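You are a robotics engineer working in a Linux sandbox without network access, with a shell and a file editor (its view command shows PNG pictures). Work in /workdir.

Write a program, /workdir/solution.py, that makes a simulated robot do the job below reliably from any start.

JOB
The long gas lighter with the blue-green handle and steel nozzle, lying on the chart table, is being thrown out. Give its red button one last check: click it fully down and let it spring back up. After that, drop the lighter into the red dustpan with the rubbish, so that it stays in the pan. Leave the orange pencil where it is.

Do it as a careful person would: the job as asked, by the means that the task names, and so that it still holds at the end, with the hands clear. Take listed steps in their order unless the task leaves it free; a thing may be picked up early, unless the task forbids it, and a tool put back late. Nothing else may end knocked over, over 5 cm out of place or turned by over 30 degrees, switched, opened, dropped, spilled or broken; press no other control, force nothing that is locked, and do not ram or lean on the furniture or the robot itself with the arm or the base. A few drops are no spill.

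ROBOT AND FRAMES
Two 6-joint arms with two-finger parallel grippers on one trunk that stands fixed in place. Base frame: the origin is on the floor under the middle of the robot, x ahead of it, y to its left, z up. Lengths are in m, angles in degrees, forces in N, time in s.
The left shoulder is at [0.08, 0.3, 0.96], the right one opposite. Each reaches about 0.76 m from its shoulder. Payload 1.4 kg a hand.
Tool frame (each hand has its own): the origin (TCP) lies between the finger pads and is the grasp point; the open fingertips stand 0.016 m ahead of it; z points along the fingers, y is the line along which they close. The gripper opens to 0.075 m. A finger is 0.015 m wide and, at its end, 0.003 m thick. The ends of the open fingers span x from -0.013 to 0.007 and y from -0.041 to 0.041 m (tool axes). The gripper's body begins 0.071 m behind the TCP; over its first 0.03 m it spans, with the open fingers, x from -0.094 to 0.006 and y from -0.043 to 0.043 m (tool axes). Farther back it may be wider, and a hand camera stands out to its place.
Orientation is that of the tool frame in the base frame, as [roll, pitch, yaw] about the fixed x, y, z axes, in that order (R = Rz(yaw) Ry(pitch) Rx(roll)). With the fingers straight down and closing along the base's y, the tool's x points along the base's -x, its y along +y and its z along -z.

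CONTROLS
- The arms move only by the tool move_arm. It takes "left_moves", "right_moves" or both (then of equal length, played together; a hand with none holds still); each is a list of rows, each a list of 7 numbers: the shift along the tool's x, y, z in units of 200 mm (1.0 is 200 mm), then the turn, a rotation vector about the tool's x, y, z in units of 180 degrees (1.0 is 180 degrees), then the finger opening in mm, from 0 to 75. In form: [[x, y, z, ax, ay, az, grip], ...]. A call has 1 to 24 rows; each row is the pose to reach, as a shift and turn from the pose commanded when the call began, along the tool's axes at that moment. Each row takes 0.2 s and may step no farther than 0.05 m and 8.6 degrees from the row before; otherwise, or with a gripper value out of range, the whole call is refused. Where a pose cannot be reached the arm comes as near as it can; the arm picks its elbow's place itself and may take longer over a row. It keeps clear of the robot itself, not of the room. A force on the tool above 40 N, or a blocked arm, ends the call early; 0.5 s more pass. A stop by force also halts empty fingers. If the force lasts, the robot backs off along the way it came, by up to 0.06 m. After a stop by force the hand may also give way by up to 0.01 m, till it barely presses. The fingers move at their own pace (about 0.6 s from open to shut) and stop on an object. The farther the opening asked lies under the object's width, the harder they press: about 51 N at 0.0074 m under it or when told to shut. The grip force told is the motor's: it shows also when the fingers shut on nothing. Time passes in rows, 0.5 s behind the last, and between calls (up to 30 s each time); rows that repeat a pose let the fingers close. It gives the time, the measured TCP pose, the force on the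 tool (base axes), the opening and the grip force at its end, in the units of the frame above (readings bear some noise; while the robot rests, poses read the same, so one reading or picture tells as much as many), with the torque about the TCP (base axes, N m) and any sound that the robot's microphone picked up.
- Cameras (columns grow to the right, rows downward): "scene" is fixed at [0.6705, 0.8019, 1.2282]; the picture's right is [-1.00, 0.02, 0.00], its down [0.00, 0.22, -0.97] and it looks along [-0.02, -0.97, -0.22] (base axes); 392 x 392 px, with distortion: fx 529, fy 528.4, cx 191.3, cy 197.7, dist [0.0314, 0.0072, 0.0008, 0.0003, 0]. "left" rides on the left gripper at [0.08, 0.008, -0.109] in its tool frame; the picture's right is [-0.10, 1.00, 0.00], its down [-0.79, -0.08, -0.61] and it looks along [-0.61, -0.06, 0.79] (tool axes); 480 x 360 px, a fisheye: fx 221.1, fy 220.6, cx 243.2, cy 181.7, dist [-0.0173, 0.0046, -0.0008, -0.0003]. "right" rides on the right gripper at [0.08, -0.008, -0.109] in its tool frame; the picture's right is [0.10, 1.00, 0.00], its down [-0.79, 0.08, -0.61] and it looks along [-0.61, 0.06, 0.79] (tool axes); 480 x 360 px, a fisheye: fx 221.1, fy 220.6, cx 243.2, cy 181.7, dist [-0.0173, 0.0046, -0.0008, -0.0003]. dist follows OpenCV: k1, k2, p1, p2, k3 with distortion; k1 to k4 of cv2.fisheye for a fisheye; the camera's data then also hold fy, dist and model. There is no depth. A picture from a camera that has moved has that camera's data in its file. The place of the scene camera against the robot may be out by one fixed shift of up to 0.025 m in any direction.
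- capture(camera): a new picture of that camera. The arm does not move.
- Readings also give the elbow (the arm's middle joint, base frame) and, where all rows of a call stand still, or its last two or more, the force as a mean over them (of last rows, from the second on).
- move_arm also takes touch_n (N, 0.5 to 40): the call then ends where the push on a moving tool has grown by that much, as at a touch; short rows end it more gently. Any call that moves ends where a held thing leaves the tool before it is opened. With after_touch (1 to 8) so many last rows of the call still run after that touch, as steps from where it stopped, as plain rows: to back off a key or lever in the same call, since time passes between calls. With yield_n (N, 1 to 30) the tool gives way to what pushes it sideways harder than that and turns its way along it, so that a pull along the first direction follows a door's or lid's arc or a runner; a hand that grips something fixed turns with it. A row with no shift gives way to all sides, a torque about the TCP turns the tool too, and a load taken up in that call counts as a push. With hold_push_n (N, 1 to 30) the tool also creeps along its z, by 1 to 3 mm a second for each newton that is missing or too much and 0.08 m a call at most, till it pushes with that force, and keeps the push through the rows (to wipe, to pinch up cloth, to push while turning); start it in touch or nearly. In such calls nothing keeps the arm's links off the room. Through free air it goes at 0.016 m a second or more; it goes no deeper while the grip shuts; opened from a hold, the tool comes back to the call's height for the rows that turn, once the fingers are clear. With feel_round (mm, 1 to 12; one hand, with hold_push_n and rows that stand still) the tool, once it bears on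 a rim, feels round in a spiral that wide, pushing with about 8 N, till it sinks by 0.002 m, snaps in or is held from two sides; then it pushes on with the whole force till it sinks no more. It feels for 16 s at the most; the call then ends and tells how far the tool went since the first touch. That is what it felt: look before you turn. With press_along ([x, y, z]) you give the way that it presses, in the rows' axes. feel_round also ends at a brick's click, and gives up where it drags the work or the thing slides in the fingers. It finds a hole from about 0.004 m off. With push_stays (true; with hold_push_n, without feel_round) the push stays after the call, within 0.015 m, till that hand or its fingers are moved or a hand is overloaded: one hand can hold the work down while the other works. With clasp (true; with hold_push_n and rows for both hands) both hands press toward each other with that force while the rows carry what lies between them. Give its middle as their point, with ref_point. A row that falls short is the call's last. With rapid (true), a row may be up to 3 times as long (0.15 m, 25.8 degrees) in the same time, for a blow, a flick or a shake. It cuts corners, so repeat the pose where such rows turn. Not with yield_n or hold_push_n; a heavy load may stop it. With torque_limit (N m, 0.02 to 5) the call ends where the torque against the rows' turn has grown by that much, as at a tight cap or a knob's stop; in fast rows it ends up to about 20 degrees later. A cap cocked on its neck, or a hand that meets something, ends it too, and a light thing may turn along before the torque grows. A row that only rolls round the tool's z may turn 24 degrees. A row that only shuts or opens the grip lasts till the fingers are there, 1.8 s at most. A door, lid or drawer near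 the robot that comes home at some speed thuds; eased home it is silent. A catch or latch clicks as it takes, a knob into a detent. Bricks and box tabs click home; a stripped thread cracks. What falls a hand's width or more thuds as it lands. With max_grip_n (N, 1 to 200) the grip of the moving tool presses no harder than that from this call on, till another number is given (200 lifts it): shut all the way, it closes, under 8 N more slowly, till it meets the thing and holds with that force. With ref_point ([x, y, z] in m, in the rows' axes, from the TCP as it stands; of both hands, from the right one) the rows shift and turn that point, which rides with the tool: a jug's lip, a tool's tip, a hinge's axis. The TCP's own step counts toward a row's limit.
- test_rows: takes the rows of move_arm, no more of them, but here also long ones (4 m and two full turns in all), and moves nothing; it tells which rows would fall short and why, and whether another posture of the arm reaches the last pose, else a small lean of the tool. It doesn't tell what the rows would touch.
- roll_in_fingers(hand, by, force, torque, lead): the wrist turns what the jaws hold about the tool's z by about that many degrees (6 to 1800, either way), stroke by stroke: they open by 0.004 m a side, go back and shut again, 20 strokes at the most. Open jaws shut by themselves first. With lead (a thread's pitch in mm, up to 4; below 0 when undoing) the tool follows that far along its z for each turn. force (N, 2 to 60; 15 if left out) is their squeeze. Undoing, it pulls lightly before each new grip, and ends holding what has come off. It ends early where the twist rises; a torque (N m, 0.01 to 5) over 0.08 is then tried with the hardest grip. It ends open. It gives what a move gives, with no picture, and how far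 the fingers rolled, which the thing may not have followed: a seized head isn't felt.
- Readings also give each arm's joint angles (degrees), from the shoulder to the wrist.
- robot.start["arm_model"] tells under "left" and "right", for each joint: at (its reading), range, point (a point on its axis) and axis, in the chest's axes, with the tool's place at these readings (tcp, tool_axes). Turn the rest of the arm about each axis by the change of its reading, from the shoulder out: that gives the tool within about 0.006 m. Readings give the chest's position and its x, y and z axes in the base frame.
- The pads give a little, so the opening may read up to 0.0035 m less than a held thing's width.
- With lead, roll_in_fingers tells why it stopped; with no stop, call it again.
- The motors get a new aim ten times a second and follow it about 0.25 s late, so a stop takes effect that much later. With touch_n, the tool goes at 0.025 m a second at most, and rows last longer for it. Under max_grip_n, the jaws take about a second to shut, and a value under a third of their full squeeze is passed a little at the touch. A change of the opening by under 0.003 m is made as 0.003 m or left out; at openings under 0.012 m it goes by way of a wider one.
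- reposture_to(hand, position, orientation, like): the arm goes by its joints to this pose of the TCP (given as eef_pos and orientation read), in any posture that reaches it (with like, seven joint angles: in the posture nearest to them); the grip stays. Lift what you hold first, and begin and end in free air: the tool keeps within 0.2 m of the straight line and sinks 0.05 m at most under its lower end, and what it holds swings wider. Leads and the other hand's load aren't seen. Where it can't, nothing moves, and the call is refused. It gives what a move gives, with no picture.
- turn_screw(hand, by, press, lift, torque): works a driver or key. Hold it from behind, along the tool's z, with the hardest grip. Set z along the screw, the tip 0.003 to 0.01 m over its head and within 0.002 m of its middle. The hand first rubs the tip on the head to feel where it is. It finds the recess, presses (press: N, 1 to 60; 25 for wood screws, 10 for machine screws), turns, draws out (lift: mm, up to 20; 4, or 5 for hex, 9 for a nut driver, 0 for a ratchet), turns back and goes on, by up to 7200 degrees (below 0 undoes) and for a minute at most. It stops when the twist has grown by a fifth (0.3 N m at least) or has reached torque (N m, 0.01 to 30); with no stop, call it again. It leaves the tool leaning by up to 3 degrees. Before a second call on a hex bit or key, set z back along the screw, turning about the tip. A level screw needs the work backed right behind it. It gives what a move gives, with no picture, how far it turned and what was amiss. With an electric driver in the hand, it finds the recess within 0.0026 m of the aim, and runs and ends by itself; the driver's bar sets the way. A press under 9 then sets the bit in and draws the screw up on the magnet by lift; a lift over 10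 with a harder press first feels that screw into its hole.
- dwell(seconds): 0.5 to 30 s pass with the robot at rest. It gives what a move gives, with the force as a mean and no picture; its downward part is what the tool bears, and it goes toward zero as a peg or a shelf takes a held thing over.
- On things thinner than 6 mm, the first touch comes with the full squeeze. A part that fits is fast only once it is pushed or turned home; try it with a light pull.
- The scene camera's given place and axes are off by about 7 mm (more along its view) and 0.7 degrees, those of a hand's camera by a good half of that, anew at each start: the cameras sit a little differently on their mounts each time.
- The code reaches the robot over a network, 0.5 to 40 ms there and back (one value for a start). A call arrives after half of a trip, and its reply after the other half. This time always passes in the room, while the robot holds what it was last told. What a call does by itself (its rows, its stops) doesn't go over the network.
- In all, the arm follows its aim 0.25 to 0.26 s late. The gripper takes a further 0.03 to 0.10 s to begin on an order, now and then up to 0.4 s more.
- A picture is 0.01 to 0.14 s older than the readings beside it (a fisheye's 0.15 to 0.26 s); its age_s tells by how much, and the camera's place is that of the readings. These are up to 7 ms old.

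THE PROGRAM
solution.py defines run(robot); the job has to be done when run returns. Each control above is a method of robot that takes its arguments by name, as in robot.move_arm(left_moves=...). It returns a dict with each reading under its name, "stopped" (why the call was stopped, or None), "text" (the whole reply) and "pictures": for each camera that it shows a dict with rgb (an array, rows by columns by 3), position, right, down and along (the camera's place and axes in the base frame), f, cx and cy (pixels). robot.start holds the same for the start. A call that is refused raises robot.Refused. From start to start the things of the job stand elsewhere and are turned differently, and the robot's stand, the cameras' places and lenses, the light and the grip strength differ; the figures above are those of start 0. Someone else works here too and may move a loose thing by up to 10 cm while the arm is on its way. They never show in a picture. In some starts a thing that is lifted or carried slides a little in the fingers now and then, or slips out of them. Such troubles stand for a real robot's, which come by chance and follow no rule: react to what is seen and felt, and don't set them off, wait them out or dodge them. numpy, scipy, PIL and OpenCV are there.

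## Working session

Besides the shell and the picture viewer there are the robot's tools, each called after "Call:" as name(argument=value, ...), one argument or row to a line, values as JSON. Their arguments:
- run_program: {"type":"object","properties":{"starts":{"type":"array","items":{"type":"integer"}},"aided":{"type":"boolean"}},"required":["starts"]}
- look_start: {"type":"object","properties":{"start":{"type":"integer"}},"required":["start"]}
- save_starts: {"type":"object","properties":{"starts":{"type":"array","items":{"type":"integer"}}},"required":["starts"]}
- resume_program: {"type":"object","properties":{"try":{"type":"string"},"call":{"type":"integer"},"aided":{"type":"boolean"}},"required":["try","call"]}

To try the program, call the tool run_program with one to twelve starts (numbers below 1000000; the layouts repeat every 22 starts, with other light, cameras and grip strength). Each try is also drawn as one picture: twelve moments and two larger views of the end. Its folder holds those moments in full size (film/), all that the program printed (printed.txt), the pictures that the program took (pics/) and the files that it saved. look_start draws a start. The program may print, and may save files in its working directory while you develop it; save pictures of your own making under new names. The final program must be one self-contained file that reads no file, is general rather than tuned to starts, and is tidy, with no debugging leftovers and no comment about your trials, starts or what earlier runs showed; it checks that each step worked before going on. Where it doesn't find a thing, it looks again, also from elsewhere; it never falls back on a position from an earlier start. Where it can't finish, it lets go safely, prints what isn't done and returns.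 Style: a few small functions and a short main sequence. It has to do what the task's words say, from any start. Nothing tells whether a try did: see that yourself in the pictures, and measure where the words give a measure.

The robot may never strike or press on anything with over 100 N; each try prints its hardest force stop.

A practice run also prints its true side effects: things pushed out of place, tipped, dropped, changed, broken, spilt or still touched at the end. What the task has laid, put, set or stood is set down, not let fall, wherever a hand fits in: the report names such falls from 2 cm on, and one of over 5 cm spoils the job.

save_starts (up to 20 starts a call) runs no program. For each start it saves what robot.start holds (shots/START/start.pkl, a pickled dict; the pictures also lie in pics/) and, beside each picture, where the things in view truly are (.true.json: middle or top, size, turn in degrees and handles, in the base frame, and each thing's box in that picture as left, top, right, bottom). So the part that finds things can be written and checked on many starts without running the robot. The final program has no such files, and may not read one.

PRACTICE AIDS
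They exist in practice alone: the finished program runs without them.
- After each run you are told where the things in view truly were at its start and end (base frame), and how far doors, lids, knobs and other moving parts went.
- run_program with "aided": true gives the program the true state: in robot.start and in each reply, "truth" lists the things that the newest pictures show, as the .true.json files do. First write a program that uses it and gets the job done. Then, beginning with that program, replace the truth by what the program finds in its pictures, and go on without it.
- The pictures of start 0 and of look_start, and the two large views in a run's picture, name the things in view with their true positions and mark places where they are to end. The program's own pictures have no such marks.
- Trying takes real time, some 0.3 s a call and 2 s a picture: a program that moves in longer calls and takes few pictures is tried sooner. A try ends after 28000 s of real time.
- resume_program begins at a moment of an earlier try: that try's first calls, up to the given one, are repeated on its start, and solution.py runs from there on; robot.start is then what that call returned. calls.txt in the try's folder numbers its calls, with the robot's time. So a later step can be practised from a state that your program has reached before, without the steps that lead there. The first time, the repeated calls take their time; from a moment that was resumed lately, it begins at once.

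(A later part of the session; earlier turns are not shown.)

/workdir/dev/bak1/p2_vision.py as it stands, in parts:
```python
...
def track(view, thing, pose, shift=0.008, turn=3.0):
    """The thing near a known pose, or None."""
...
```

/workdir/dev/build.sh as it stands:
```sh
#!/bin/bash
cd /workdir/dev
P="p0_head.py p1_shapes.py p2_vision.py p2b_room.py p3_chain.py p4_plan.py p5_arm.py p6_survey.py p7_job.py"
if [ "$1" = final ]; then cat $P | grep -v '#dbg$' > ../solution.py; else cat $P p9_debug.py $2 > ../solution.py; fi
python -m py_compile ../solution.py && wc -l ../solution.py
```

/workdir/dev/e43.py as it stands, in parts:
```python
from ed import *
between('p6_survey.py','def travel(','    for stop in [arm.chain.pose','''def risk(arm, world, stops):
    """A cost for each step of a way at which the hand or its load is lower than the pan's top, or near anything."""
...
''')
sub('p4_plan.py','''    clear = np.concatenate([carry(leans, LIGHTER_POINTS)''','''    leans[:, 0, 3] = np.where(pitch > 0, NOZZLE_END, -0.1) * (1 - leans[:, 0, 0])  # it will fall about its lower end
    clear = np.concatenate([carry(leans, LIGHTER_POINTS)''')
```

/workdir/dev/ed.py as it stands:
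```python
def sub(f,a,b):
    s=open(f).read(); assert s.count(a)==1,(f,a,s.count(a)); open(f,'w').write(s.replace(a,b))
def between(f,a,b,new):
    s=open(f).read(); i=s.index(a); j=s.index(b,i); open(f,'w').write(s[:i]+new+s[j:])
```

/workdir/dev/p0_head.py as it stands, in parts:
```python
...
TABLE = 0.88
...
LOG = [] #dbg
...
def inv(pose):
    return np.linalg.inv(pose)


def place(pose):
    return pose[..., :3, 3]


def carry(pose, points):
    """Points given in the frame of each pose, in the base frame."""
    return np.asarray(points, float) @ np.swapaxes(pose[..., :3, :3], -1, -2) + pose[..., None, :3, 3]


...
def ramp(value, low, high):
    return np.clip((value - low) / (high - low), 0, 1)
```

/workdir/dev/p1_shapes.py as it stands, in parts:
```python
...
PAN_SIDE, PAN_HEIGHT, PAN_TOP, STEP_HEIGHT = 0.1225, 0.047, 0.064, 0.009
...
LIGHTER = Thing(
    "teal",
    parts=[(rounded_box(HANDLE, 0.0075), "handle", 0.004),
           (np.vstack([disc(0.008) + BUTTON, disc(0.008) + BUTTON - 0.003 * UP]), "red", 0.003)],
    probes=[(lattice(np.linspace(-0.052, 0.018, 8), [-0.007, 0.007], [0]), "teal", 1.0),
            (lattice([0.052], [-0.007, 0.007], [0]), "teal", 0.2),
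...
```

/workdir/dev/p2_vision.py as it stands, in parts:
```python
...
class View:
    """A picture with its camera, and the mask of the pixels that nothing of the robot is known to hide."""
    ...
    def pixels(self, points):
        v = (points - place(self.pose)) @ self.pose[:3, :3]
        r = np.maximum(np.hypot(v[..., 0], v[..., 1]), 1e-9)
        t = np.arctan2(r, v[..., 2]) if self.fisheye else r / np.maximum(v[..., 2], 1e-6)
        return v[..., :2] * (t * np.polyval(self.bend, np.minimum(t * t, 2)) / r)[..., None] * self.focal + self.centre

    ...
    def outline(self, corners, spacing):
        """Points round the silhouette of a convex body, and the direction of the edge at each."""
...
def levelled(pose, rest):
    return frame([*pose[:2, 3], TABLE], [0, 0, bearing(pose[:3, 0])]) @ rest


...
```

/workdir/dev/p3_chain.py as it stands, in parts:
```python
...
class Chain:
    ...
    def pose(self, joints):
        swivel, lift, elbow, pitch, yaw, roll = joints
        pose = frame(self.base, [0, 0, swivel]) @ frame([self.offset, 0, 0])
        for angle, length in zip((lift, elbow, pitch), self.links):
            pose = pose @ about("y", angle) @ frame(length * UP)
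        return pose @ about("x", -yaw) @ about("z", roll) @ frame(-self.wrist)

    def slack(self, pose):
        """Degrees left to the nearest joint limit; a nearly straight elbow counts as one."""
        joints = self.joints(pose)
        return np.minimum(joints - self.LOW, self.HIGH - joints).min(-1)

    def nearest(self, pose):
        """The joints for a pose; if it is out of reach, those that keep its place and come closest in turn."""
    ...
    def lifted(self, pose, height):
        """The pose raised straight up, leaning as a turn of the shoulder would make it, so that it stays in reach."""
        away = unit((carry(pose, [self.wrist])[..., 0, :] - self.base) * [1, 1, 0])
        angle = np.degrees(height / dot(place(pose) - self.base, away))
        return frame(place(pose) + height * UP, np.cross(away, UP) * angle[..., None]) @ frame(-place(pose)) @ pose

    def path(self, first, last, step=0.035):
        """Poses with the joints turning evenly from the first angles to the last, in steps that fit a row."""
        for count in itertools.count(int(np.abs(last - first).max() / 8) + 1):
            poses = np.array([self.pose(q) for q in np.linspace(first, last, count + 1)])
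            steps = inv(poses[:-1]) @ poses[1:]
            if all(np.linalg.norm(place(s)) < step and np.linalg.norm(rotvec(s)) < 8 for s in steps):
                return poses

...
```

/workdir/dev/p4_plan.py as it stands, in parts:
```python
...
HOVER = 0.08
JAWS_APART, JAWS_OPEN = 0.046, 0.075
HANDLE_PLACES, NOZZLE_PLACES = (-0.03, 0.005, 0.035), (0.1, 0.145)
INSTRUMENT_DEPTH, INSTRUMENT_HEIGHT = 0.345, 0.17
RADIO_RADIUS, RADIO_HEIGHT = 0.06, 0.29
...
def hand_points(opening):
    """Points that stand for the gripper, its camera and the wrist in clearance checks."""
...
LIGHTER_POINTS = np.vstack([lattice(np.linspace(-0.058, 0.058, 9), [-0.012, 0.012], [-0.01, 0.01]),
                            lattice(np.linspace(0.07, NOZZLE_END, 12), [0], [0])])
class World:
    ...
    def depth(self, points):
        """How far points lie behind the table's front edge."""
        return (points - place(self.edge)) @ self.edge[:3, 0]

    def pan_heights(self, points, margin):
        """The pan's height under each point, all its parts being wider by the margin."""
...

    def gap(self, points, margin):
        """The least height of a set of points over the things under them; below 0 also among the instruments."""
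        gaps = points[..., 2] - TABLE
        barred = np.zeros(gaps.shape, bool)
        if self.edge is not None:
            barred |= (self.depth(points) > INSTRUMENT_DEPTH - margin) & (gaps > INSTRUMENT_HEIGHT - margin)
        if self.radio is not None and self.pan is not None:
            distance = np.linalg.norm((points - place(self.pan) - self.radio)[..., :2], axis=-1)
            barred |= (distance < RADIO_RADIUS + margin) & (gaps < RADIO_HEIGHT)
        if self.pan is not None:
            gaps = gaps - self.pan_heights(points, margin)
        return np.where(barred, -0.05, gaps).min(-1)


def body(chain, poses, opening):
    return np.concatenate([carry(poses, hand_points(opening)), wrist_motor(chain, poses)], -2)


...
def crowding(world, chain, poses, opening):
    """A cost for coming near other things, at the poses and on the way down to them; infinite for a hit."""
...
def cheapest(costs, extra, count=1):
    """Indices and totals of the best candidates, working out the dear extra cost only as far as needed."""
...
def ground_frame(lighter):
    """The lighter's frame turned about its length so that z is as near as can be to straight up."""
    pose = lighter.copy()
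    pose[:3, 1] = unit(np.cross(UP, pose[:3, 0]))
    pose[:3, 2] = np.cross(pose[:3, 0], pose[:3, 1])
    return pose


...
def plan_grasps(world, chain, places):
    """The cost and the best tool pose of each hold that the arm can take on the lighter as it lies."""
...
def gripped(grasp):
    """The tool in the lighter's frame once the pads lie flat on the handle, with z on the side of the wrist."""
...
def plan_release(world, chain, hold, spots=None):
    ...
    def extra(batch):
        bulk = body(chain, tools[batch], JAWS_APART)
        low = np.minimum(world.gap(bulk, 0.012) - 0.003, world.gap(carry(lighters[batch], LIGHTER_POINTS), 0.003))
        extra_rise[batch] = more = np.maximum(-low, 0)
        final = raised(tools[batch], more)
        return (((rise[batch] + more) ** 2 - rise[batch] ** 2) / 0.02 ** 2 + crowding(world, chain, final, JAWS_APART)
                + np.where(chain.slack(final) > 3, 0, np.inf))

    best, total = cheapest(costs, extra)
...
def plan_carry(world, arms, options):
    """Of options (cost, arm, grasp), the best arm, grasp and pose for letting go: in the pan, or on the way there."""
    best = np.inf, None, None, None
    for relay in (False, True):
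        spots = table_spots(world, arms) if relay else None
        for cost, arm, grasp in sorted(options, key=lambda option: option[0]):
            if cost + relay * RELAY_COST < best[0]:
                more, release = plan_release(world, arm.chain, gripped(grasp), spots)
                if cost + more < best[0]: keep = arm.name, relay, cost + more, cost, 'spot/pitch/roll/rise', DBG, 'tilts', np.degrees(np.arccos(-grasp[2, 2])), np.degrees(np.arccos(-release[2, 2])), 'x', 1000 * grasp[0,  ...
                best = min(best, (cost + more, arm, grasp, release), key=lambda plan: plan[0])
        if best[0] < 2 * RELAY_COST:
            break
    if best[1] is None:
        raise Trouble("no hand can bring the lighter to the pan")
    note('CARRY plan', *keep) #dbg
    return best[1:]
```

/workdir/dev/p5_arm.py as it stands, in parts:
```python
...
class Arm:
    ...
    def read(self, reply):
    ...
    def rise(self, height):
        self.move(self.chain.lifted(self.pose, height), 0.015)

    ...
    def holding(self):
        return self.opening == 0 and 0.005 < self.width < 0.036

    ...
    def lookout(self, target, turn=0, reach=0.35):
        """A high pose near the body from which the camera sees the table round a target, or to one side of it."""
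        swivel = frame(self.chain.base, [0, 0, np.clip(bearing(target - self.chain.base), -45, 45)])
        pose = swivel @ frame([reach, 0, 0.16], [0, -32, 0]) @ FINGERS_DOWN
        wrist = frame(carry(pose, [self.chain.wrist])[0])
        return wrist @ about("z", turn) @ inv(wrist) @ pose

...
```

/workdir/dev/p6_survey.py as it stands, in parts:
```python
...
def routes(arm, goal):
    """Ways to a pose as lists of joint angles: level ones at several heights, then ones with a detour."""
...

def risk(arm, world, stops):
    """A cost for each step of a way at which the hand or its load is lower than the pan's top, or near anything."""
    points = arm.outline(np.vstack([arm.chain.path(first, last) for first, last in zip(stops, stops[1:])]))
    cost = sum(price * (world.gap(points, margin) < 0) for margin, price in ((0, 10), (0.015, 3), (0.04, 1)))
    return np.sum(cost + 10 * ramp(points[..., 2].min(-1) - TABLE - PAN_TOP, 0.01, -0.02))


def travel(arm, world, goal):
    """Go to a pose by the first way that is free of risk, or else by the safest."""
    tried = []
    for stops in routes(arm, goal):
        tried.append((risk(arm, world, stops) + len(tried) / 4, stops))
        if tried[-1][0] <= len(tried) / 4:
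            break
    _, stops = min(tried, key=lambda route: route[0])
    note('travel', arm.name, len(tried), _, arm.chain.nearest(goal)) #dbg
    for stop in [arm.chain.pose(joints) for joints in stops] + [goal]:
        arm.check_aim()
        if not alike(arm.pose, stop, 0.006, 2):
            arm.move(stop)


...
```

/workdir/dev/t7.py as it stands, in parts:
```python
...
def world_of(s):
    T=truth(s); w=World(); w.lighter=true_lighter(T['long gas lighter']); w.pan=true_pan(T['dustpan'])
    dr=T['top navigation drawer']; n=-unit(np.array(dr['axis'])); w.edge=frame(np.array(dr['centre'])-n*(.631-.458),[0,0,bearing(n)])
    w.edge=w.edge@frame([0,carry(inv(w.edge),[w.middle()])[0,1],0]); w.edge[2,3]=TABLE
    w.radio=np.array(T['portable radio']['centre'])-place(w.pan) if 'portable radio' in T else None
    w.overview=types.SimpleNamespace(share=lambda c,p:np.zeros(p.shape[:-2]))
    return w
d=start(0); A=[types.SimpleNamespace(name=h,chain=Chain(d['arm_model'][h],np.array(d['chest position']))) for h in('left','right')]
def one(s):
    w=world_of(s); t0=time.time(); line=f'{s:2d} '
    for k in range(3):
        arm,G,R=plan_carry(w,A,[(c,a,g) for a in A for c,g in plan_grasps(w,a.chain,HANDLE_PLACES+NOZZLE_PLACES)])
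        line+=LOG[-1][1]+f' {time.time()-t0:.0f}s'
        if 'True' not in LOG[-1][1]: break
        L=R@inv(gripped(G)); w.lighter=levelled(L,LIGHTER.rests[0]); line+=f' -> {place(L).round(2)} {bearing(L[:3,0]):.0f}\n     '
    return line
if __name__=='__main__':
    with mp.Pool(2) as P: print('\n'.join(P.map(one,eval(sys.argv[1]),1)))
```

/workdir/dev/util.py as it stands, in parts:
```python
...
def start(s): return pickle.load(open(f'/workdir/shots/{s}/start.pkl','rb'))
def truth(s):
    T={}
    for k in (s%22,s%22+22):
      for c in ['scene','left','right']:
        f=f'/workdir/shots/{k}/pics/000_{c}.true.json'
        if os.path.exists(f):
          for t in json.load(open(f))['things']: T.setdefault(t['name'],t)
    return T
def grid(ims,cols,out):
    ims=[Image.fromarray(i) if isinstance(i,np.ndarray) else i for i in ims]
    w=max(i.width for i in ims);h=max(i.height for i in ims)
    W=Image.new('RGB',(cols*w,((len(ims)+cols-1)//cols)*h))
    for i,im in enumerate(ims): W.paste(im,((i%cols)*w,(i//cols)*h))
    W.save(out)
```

View /workdir/runs/013_start21/film.png

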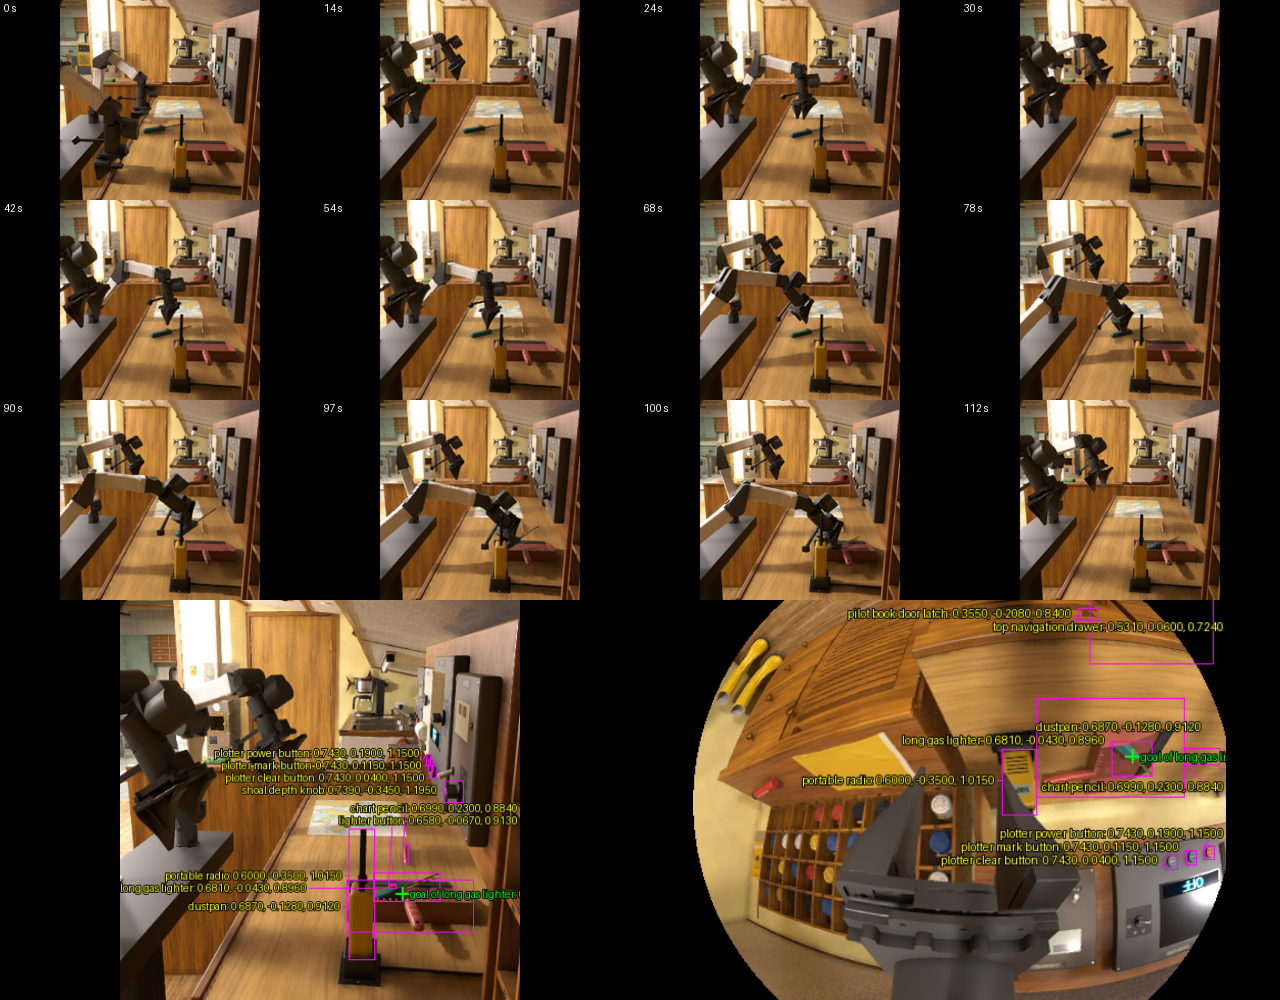

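```bash
cd /workdir/dev; cat > t42.py <<'EOF'
exec(open('load.py').read())
ims=[]
for s in (0,13):
    d=start(s); T=truth(s); v=View(d['pictures']['scene']); k=3
    im=cv2.resize(v.rgb.astype(np.uint8),None,fx=k,fy=k,interpolation=cv2.INTER_CUBIC)
    ex=T['top navigation drawer']['centre'][0]-(.631-.458); y0=T['top navigation drawer']['centre'][1]-0.06
    for n,t in T.items():
        if 'knob' in n or 'button' in n or 'switch' in n:
            u=v.pixels(np.array(t['centre']))*k+1; cv2.circle(im,tuple(np.clip(u,-99,9999).astype(int).tolist()),4,(0,255,0),1)
    for dep,h,c in ((.39,.17,(255,0,0)),(.39,.2,(0,255,255)),(.39,.23,(255,255,0)),(.45,.17,(255,0,255)),(.45,0,(255,255,255)),(.55,0,(0,0,255))):
        P=np.array([[ex+dep,y0+y,TABLE+h] for y in np.linspace(-.55,.3,18)]); u=(v.pixels(P)*k+1).astype(np.int32)
        for p in u: cv2.circle(im,tuple(np.clip(p,-99,9999).tolist()),2,c,-1)
    ims.append(im[0:1000,0:640]); print(s,d['pictures']['scene']['position'],ex)
grid(ims,2,'/tmp/a.png')
EOF
python t42.py
```

```text
0 [0.6705 0.8019 1.2282] 0.458
13 [ 0.7425 -0.7767  1.2681] 0.458
```

View /tmp/a.png

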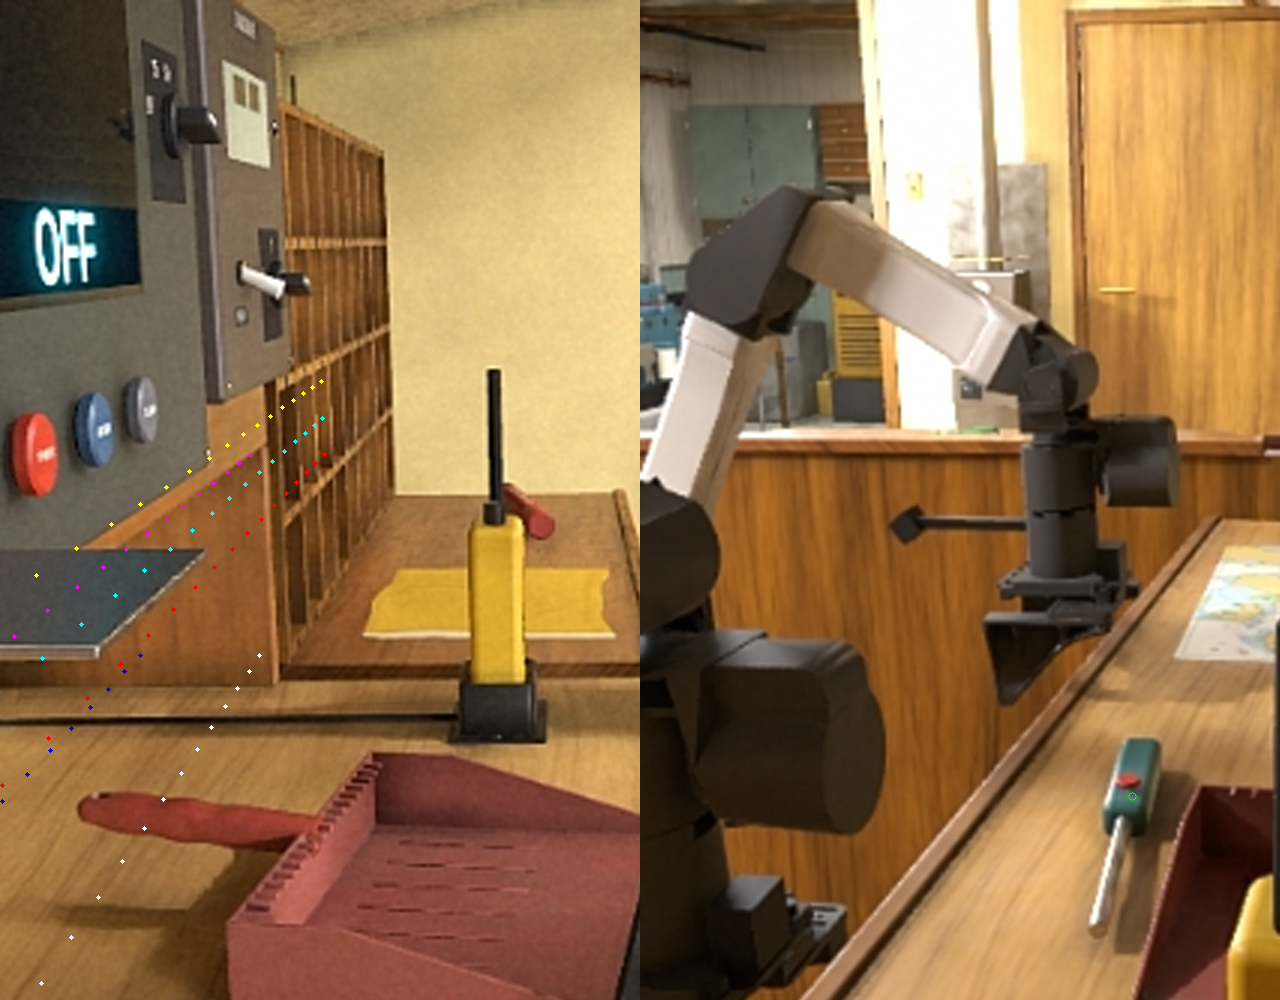

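```bash
cd /workdir/dev; cat > e44.py <<'EOF'
from ed import *
between('p4_plan.py','    def gap(self','def body(','''    def intrusion(self, points):
        """How far a set of points reaches into the space kept round the instruments and the radio."""
        height = points[..., 2] - TABLE
        depths = np.full(height.shape, -1.0)
        if self.edge is not None:
            depths = np.minimum(self.depth(points) - INSTRUMENT_DEPTH, height - INSTRUMENT_HEIGHT)
        if self.radio is not None and self.pan is not None:
            distance = np.linalg.norm((points - place(self.pan) - self.radio)[..., :2], axis=-1)
            depths = np.maximum(depths, np.minimum(RADIO_RADIUS - distance, RADIO_HEIGHT - height))
        return depths.max(-1)

    def closeness(self, points):
        return (np.maximum(self.intrusion(points) + 0.03, 0) / 0.028) ** 2

    def gap(self, points, margin):
        """The least height of a set of points over the things under them; below 0 also where they intrude."""
        gaps = points[..., 2] - TABLE - (0 if self.pan is None else self.pan_heights(points, margin))
        return np.where(self.intrusion(points) > -margin, -0.05, gaps.min(-1))


''')
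sub('p4_plan.py','''        return (((rise[batch] + more) ** 2 - rise[batch] ** 2) / 0.02 ** 2 + crowding(world, chain, final, JAWS_APART)
                + np.where(chain.slack(final) > 3, 0, np.inf))
''','''        arriving = carry(chain.lifted(final, HOVER + 0.02) @ inv(hold), LIGHTER_POINTS)
        return (((rise[batch] + more) ** 2 - rise[batch] ** 2) / 0.02 ** 2 + crowding(world, chain, final, JAWS_APART)
                + world.closeness(arriving) + np.where(chain.slack(final) > 3, 0, np.inf))
''')
between('p6_survey.py','def risk(','def travel(','''def risk(arm, world, stops):
    """A cost for each step of a way at which the hand or its load is near anything, or as low as the pan's top."""
    points = arm.outline(np.vstack([arm.chain.path(first, last) for first, last in zip(stops, stops[1:])]))
    return np.sum(world.closeness(points) + 10 * ramp(points[..., 2].min(-1) - TABLE - PAN_TOP, 0.01, -0.02))


''')
EOF
python e44.py; cat > t40.py <<'EOF'
exec(open('t7.py').read().split("def one(s)")[0])
class Fake(Arm):
    def move(self,goal,step=0.035):
        q=self.chain.nearest(goal); self.track.append(self.outline(self.chain.path(self.joints,q))); self.aim=self.joints=q; self.pose=self.chain.pose(q)
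def one(s):
    w=world_of(s); arms=[Fake(types.SimpleNamespace(start=d),h) for h in('left','right')]
    radio=np.array([9,9,0]) if w.radio is None else w.radio+place(w.pan); lines=[]
    for k in range(3):
        arm,G,R=plan_carry(w,arms,[(c,a,g) for a in arms for c,g in plan_grasps(w,a.chain,HANDLE_PLACES+NOZZLE_PLACES)])
        plan=LOG[-1][1]; line=f'{s:2d} '+plan[11:].replace('spot/pitch/roll/rise ','').replace('.00','').split('tilts')[0].ljust(44)+'x'+plan.split(' x')[1][:4]
        for held,a,b in ((1,arm.chain.lifted(ground_frame(w.lighter)@G,0.04),arm.chain.lifted(R,HOVER)),(0,arm.chain.lifted(R,HOVER),arm.parking)):
            arm.opening,arm.width,arm.held=(0,0.027,gripped(G)) if held else (JAWS_APART,0.046,None)
            arm.aim=arm.joints=arm.chain.nearest(a); arm.pose=arm.chain.pose(arm.joints); arm.track=[]; travel(arm,w,b)
            P=np.vstack(arm.track).reshape(-1,3); lo=P[P[:,2]<TABLE+.27]; j=np.minimum(w.depth(P)-.345,P[:,2]-TABLE-.17).argmax()
            line+=f" | r{1000*np.linalg.norm((lo-radio)[:,:2],axis=1).min():3.0f} d{1000*w.depth(P[j]):3.0f} h{1000*(P[j,2]-TABLE):3.0f} n{sum(map(len,arm.track)):2d}"+(f" top{1000*(np.vstack(arm.track)[...,2].min(-1).max()-TABLE):3.0f}" if held else '')
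        lines.append(line)
        if 'True' not in plan: break
        w.lighter=levelled(R@inv(gripped(G)),LIGHTER.rests[0])
    return '\n'.join(lines)
if __name__=='__main__':
    with mp.Pool(2) as P: print('\n'.join(P.map(one,range(22),1)))
EOF
time python t40.py
```

```text
 0 left False 3.63 0.48 (0.80 -10 50 15)       x 6.1 | r290 d315 h152 n18 top132 | r338 d275 h129 n20
 1 left False 3.67 0.44 (0.80 -10 40 15)       x 7.1 | r270 d319 h136 n16 top105 | r263 d282 h214 n22
 2 right False 6.72 2.31 (0.80 -10 0 10)       x 0.8 | r175 d393 h194 n15 top102 | r 81 d296 h216 n20
 3 right False 3.80 2.05 (0.80 0 20 6)         x 0.8 | r12360 d341 h144 n18 top107 | r12680 d325 h212 n11
 4 left True 9.37 0.75 (8.40 0 -20 5)          x 6.1 | r377 d184 h127 n12 top105 | r402 d162 h264 n16
 4 right False 3.35 1.99 (0.80 0 10 2)         x 0.8 | r105 d310 h133 n20 top103 | r133 d194 h207 n16
 5 left False 14.05 2.06 (7.80 -10 40 15)      x 37. | r11895 d332 h157 n18 top111 | r11911 d342 h164 n15
 6 right False 7.80 2.80 (3 0 40 14)           x 39. | r133 d362 h150 n16 top101 | r146 d312 h135 n20
 7 right False 5.20 2.80 (1.40 0 20 7)         x 39. | r142 d353 h152 n15 top105 | r 77 d335 h214 n19
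 8 left True 22.34 0.93 (21.30 0 -10 2)        x 8.1 | r565 d215 h 84 n18 top103 | r654 d111 h257 n16
 8 left True 13.73 0.22 (11.90 -10 40 15)      x 3.9 | r156 d280 h219 n31 top126 | r247 d130 h286 n25
 8 right False 6.91 1.56 (0.80 -10 70 27)      x 37. | r 75 d308 h161 n14 top104 | r150 d295 h152 n24
 9 left False 7.80 1.39 (1.50 -10 60 28)       x 36. | r154 d288 h186 n32 top195 | r219 d264 h243 n24
10 left False 5.17 1.36 (2 0 -40 12)           x 8.1 | r246 d331 h160 n30 top128 | r277 d273 h167 n21
11 left True 8.45 0.41 (8 0 0 0)               x 7.1 | r339 d220 h239 n16 top 99 | r330 d151 h305 n18
11 right False 3.04 0.93 (0.80 0 30 11)        x 1.8 | r155 d378 h143 n24 top103 | r 77 d276 h207 n20
12 right False 2.31 0.93 (0.80 0 10 3)         x 8.1 | r137 d307 h132 n18 top 96 | r 90 d302 h201 n17
13 left True 11.61 1.65 (9.30 0 30 10)         x 0.8 | r164 d181 h226 n14 top103 | r235 d130 h169 n26
13 right False 4.14 1.28 (0.80 0 40 12)        x 2.8 | r 61 d362 h140 n14 top105 | r 87 d256 h199 n17
14 left False 5.48 0.93 (0.80 -30 0 28)        x 1.8 | r133 d242 h239 n16 top103 | r245 d178 h269 n23
15 left False 2.60 0.41 (1.40 0 30 11)         x 7.1 | r270 d299 h133 n21 top125 | r281 d291 h200 n19
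16 left True 13.17 2.80 (10.40 0 0 0)          x 39. | r408 d259 h 86 n15 top103 | r448 d147 h267 n16
16 right False 7.11 3.66 (2.10 0 0 0)          x -33 | r158 d362 h160 n16 top103 | r117 d211 h193 n14
17 left False 8.54 2.08 (2 10 -50 27)          x 38. | r198 d295 h127 n20 top127 | r265 d277 h148 n22
18 right False 5.67 2.80 (0.80 0 30 11)        x 39. | r 71 d361 h147 n16 top103 | r 78 d317 h139 n20
19 right False 2.31 0.93 (0.80 0 10 3)         x 8.1 | r128 d304 h133 n15 top 96 | r128 d299 h201 n17
20 left False 4.44 1.63 (0.80 -10 50 15)       x 37. | r182 d256 h188 n28 top165 | r249 d215 h145 n21
21 right False 3.49 1.65 (0.80 0 -10 3)        x 0.8 | r153 d411 h153 n15 top102 | r153 d321 h207 n19
real	1m13.443s
user	2m15.894s
sys	0m4.258s
```

```bash
cd /workdir/dev; cat > e45.py <<'EOF'
from ed import *
sub('p4_plan.py','''    def closeness(self, points):
        return (np.maximum(self.intrusion(points) + 0.03, 0) / 0.028) ** 2
''','''    def closeness(self, points, margin):
        return (np.maximum(self.intrusion(points) + margin, 0) / 0.028) ** 2
''')
sub('p4_plan.py','world.closeness(arriving)','world.closeness(arriving, 0.03)')
sub('p6_survey.py','np.sum(world.closeness(points) + 10 *','np.sum(world.closeness(points, 0.055) + 10 *')
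sub('p6_survey.py','len(tried) / 4, stops','len(tried) / 8, stops')
sub('p6_survey.py','<= len(tried) / 4','<= len(tried) / 8')
EOF
python e45.py; time python t40.py
```

```text
 0 left False 3.63 0.48 (0.80 -10 50 15)       x 6.1 | r302 d305 h136 n21 top112 | r338 d275 h129 n20
 1 left False 3.67 0.44 (0.80 -10 40 15)       x 7.1 | r270 d319 h136 n16 top105 | r263 d282 h214 n22
 2 right False 6.72 2.31 (0.80 -10 0 10)       x 0.8 | r175 d393 h194 n15 top102 | r175 d296 h216 n20
 3 right False 3.80 2.05 (0.80 0 20 6)         x 0.8 | r12360 d341 h144 n18 top107 | r12680 d325 h212 n15
 4 left True 9.37 0.75 (8.40 0 -20 5)          x 6.1 | r377 d184 h127 n12 top105 | r402 d162 h264 n16
 4 right False 3.35 1.99 (0.80 0 10 2)         x 0.8 | r105 d299 h127 n26 top115 | r133 d194 h207 n16
 5 left False 14.05 2.06 (7.80 -10 40 15)      x 37. | r11895 d332 h157 n25 top116 | r11911 d342 h164 n15
 6 right False 7.80 2.80 (3 0 40 14)           x 39. | r133 d362 h150 n16 top101 | r146 d312 h135 n20
 7 right False 5.20 2.80 (1.40 0 20 7)         x 39. | r142 d353 h152 n15 top105 | r143 d335 h214 n22
 8 left True 22.34 0.93 (21.30 0 -10 2)        x 8.1 | r565 d215 h 84 n18 top103 | r654 d111 h257 n16
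 8 left True 13.73 0.22 (11.90 -10 40 15)      x 3.9 | r156 d280 h219 n31 top126 | r247 d130 h286 n25
 8 right False 6.91 1.56 (0.80 -10 70 27)      x 37. | r 75 d309 h187 n20 top192 | r150 d295 h152 n24
 9 left False 7.80 1.39 (1.50 -10 60 28)       x 36. | r154 d288 h186 n32 top195 | r219 d264 h243 n24
10 left False 5.17 1.36 (2 0 -40 12)           x 8.1 | r246 d331 h160 n30 top128 | r277 d273 h167 n21
11 left True 8.45 0.41 (8 0 0 0)               x 7.1 | r339 d220 h239 n16 top 99 | r330 d151 h305 n18
11 right False 3.04 0.93 (0.80 0 30 11)        x 1.8 | r154 d385 h167 n33 top136 | r153 d276 h207 n19
12 right False 2.31 0.93 (0.80 0 10 3)         x 8.1 | r137 d307 h132 n18 top 96 | r137 d302 h201 n16
13 left True 11.61 1.65 (9.30 0 30 10)         x 0.8 | r164 d181 h226 n14 top103 | r235 d130 h169 n26
13 right False 4.14 1.28 (0.80 0 40 12)        x 2.8 | r 61 d362 h140 n14 top105 | r144 d256 h199 n20
14 left False 5.48 0.93 (0.80 -30 0 28)        x 1.8 | r133 d242 h239 n16 top103 | r245 d178 h269 n23
15 left False 2.60 0.41 (1.40 0 30 11)         x 7.1 | r270 d299 h133 n21 top125 | r281 d291 h200 n19
16 left True 13.17 2.80 (10.40 0 0 0)          x 39. | r408 d259 h 86 n15 top103 | r448 d147 h267 n16
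16 right False 7.11 3.66 (2.10 0 0 0)          x -33 | r158 d362 h160 n16 top103 | r117 d211 h193 n14
17 left False 8.54 2.08 (2 10 -50 27)          x 38. | r198 d295 h127 n20 top127 | r265 d277 h148 n22
18 right False 5.67 2.80 (0.80 0 30 11)        x 39. | r 71 d361 h147 n16 top103 | r 78 d319 h151 n21
19 right False 2.31 0.93 (0.80 0 10 3)         x 8.1 | r128 d304 h133 n15 top 96 | r128 d299 h201 n17
20 left False 4.44 1.63 (0.80 -10 50 15)       x 37. | r182 d256 h188 n28 top165 | r249 d215 h145 n21
21 right False 3.49 1.65 (0.80 0 -10 3)        x 0.8 | r153 d411 h153 n20 top106 | r153 d321 h207 n23
real	1m4.665s
user	2m2.295s
sys	0m4.332s
```

```bash
cd /workdir/dev; cat > e46.py <<'EOF'
from ed import *
between('p6_survey.py','def routes(','def risk(','''def routes(arm, goal):
    """Ways to a pose as lists of joint angles: level ones at several heights, then ones with a detour."""
    chain, lowest = arm.chain, TABLE + PAN_TOP + (0.04 if arm.holding() else 0.016)
    levels = [[chain.nearest(chain.lifted(pose, max(level - arm.outline(pose)[:, 2].min(), 0)))
               for pose in (arm.pose, goal)] for level in lowest + np.array([0, 0.025, 0.055, 0.09])]
    yield from levels
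    for first, last in levels:
        if arm.holding():
            detours = [np.r_[first[:5], last[5]], np.r_[last[:5], first[5]]]
        else:
            detours = [chain.nearest(arm.lookout(place(pose))) for pose in (arm.pose, goal)]
        detours += [(first + last) / 2 + swivel * np.eye(6)[0] for swivel in (-8, 8)]
        yield from ([first, detour, last] for detour in detours)


''')
EOF
python e46.py; time python t40.py | cut -c1-150
```

```text
 0 left False 3.63 0.48 (0.80 -10 50 15)       x 6.1 | r302 d305 h136 n21 top112 | r338 d275 h129 n20
 1 left False 3.67 0.44 (0.80 -10 40 15)       x 7.1 | r270 d319 h136 n16 top105 | r263 d282 h214 n22
 2 right False 6.72 2.31 (0.80 -10 0 10)       x 0.8 | r175 d393 h194 n15 top102 | r175 d296 h216 n20
 3 right False 3.80 2.05 (0.80 0 20 6)         x 0.8 | r12360 d341 h144 n18 top107 | r12680 d325 h212 n15
 4 left True 9.37 0.75 (8.40 0 -20 5)          x 6.1 | r377 d184 h127 n12 top105 | r402 d162 h264 n16
 4 right False 3.35 1.99 (0.80 0 10 2)         x 0.8 | r105 d299 h127 n26 top115 | r133 d194 h207 n16
 5 left False 14.05 2.06 (7.80 -10 40 15)      x 37. | r11895 d332 h157 n25 top116 | r11911 d342 h164 n15
 6 right False 7.80 2.80 (3 0 40 14)           x 39. | r133 d362 h150 n16 top101 | r146 d312 h135 n20
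 7 right False 5.20 2.80 (1.40 0 20 7)         x 39. | r142 d353 h152 n15 top105 | r143 d335 h214 n21
 8 left True 22.34 0.93 (21.30 0 -10 2)        x 8.1 | r565 d215 h 84 n18 top103 | r654 d111 h257 n16
 8 left True 13.73 0.22 (11.90 -10 40 15)      x 3.9 | r156 d280 h219 n31 top126 | r247 d130 h286 n25
 8 right False 6.91 1.56 (0.80 -10 70 27)      x 37. | r109 d308 h161 n15 top104 | r150 d295 h152 n24
 9 left False 7.80 1.39 (1.50 -10 60 28)       x 36. | r154 d288 h186 n32 top195 | r219 d264 h243 n24
10 left False 5.17 1.36 (2 0 -40 12)           x 8.1 | r246 d331 h160 n30 top128 | r277 d273 h167 n21
11 left True 8.45 0.41 (8 0 0 0)               x 7.1 | r339 d220 h239 n16 top 99 | r330 d151 h305 n18
11 right False 3.04 0.93 (0.80 0 30 11)        x 1.8 | r155 d357 h143 n25 top103 | r153 d276 h207 n19
12 right False 2.31 0.93 (0.80 0 10 3)         x 8.1 | r137 d307 h132 n18 top 96 | r137 d302 h201 n16
13 left True 11.61 1.65 (9.30 0 30 10)         x 0.8 | r164 d181 h226 n14 top103 | r235 d130 h169 n26
13 right False 4.14 1.28 (0.80 0 40 12)        x 2.8 | r112 d362 h140 n16 top105 | r144 d256 h199 n20
14 left False 5.48 0.93 (0.80 -30 0 28)        x 1.8 | r133 d242 h239 n16 top103 | r245 d178 h269 n23
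15 left False 2.60 0.41 (1.40 0 30 11)         x 7.1 | r270 d299 h133 n21 top125 | r281 d291 h200 n19
16 left True 13.17 2.80 (10.40 0 0 0)          x 39. | r408 d259 h 86 n15 top103 | r448 d147 h267 n16
16 right False 7.11 3.66 (2.10 0 0 0)          x -33 | r158 d362 h160 n16 top103 | r117 d211 h193 n14
17 left False 8.54 2.08 (2 10 -50 27)          x 38. | r198 d295 h127 n20 top127 | r265 d277 h148 n22
18 right False 5.67 2.80 (0.80 0 30 11)        x 39. | r 71 d361 h147 n16 top103 | r 78 d317 h139 n20
19 right False 2.31 0.93 (0.80 0 10 3)         x 8.1 | r128 d304 h133 n15 top 96 | r128 d299 h201 n17
20 left False 4.44 1.63 (0.80 -10 50 15)       x 37. | r182 d256 h188 n28 top165 | r249 d215 h145 n21
21 right False 3.49 1.65 (0.80 0 -10 3)        x 0.8 | r153 d411 h153 n20 top106 | r153 d321 h207 n19
real	0m59.259s
user	1m52.866s
sys	0m3.748s
```

```bash
cd /workdir/dev; cat > e47.py <<'EOF'
from ed import *
between('p4_plan.py','    points = body(chain, poses, opening)\n    hit','def cheapest(','''    points, hovering = (body(chain, some, opening) for some in (poses, chain.lifted(poses, HOVER)))
    bulk = points[..., np.r_[hand_points(opening)[:, 2] < -0.02, [True] * 4], :]
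    cost = sum(price * (world.gap(points, margin) < 0) for margin, price in ((0.008, 3), (0.016, 1), (0.028, 0.5)))
    cost = cost + 8 * ramp(world.gap(bulk, 0.004), 0.025, 0.005) ** 2 + 2 * world.closeness(hovering, 0.03)
    return np.where((world.gap(points, 0.002) < 0) | (world.gap(hovering, 0.004) < 0), np.inf, cost)


''')
EOF
python e47.py; time python t40.py | cut -c1-150
```

```text
 0 left False 3.63 0.48 (0.80 -10 50 15)       x 6.1 | r302 d305 h136 n21 top112 | r338 d275 h129 n20
 1 left False 3.67 0.44 (0.80 -10 40 15)       x 7.1 | r270 d319 h136 n16 top105 | r263 d282 h214 n22
 2 right False 6.72 2.31 (0.80 -10 0 10)       x 0.8 | r175 d393 h194 n15 top102 | r175 d296 h216 n20
 3 right False 4.04 2.05 (0.80 0 20 6)         x 0.8 | r12360 d341 h144 n18 top107 | r12680 d325 h212 n15
 4 left True 9.37 0.75 (8.40 0 -20 5)          x 6.1 | r377 d184 h127 n12 top105 | r402 d162 h264 n16
 4 right False 3.35 1.99 (0.80 0 10 2)         x 0.8 | r105 d299 h127 n26 top115 | r133 d194 h207 n16
 5 left False 15.54 2.06 (7.80 -10 40 15)      x 37. | r11895 d332 h157 n25 top116 | r11911 d342 h164 n15
 6 right False 7.80 2.80 (3 0 40 14)           x 39. | r133 d362 h150 n16 top101 | r146 d312 h135 n20
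 7 right False 5.79 2.80 (2 0 30 11)           x 39. | r130 d342 h150 n15 top101 | r139 d316 h158 n19
 8 left True 22.34 0.93 (21.30 0 -10 2)        x 8.1 | r565 d215 h 84 n18 top103 | r654 d111 h257 n16
 8 left True 13.73 0.22 (11.90 -10 40 15)      x 3.9 | r156 d280 h219 n31 top126 | r247 d130 h286 n25
 8 right False 6.91 1.56 (0.80 -10 70 27)      x 37. | r109 d308 h161 n15 top104 | r150 d295 h152 n24
 9 left False 7.80 1.39 (1.50 -10 60 28)       x 36. | r154 d288 h186 n32 top195 | r219 d264 h243 n24
10 left False 5.17 1.36 (2 0 -40 12)           x 8.1 | r246 d331 h160 n30 top128 | r277 d273 h167 n21
11 left True 8.45 0.41 (8 0 0 0)               x 7.1 | r339 d220 h239 n16 top 99 | r330 d151 h305 n18
11 right False 3.04 0.93 (0.80 0 30 11)        x 1.8 | r155 d357 h143 n25 top103 | r153 d276 h207 n19
12 right False 2.31 0.93 (0.80 0 10 3)         x 8.1 | r137 d307 h132 n18 top 96 | r137 d302 h201 n16
13 left True 11.61 1.65 (9.30 0 30 10)         x 0.8 | r164 d181 h226 n14 top103 | r235 d130 h169 n26
13 right False 4.14 1.28 (0.80 0 40 12)        x 2.8 | r112 d362 h140 n16 top105 | r144 d256 h199 n20
14 left False 5.48 0.93 (0.80 -30 0 28)        x 1.8 | r133 d242 h239 n16 top103 | r245 d178 h269 n23
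15 left False 2.60 0.41 (1.40 0 30 11)         x 7.1 | r270 d299 h133 n21 top125 | r281 d291 h200 n19
16 left True 13.17 2.80 (10.40 0 0 0)          x 39. | r408 d259 h 86 n15 top103 | r448 d147 h267 n16
16 right False 7.11 3.66 (2.10 0 0 0)          x -33 | r158 d362 h160 n16 top103 | r117 d211 h193 n14
17 left False 8.54 2.08 (2 10 -50 27)          x 38. | r198 d295 h127 n20 top127 | r265 d277 h148 n22
18 right False 6.02 2.80 (0.80 0 30 11)        x 39. | r 71 d361 h147 n16 top103 | r 78 d317 h139 n20
19 right False 2.31 0.93 (0.80 0 10 3)         x 8.1 | r128 d304 h133 n15 top 96 | r128 d299 h201 n17
20 left False 4.44 1.63 (0.80 -10 50 15)       x 37. | r182 d256 h188 n28 top165 | r249 d215 h145 n21
21 right False 3.57 1.65 (0.80 0 -10 3)        x 0.8 | r153 d411 h153 n20 top106 | r153 d321 h207 n19
real	1m7.626s
user	2m8.011s
sys	0m3.730s
```

```bash
cd /workdir/dev; ./build.sh
```

```text
1287 ../solution.py
```

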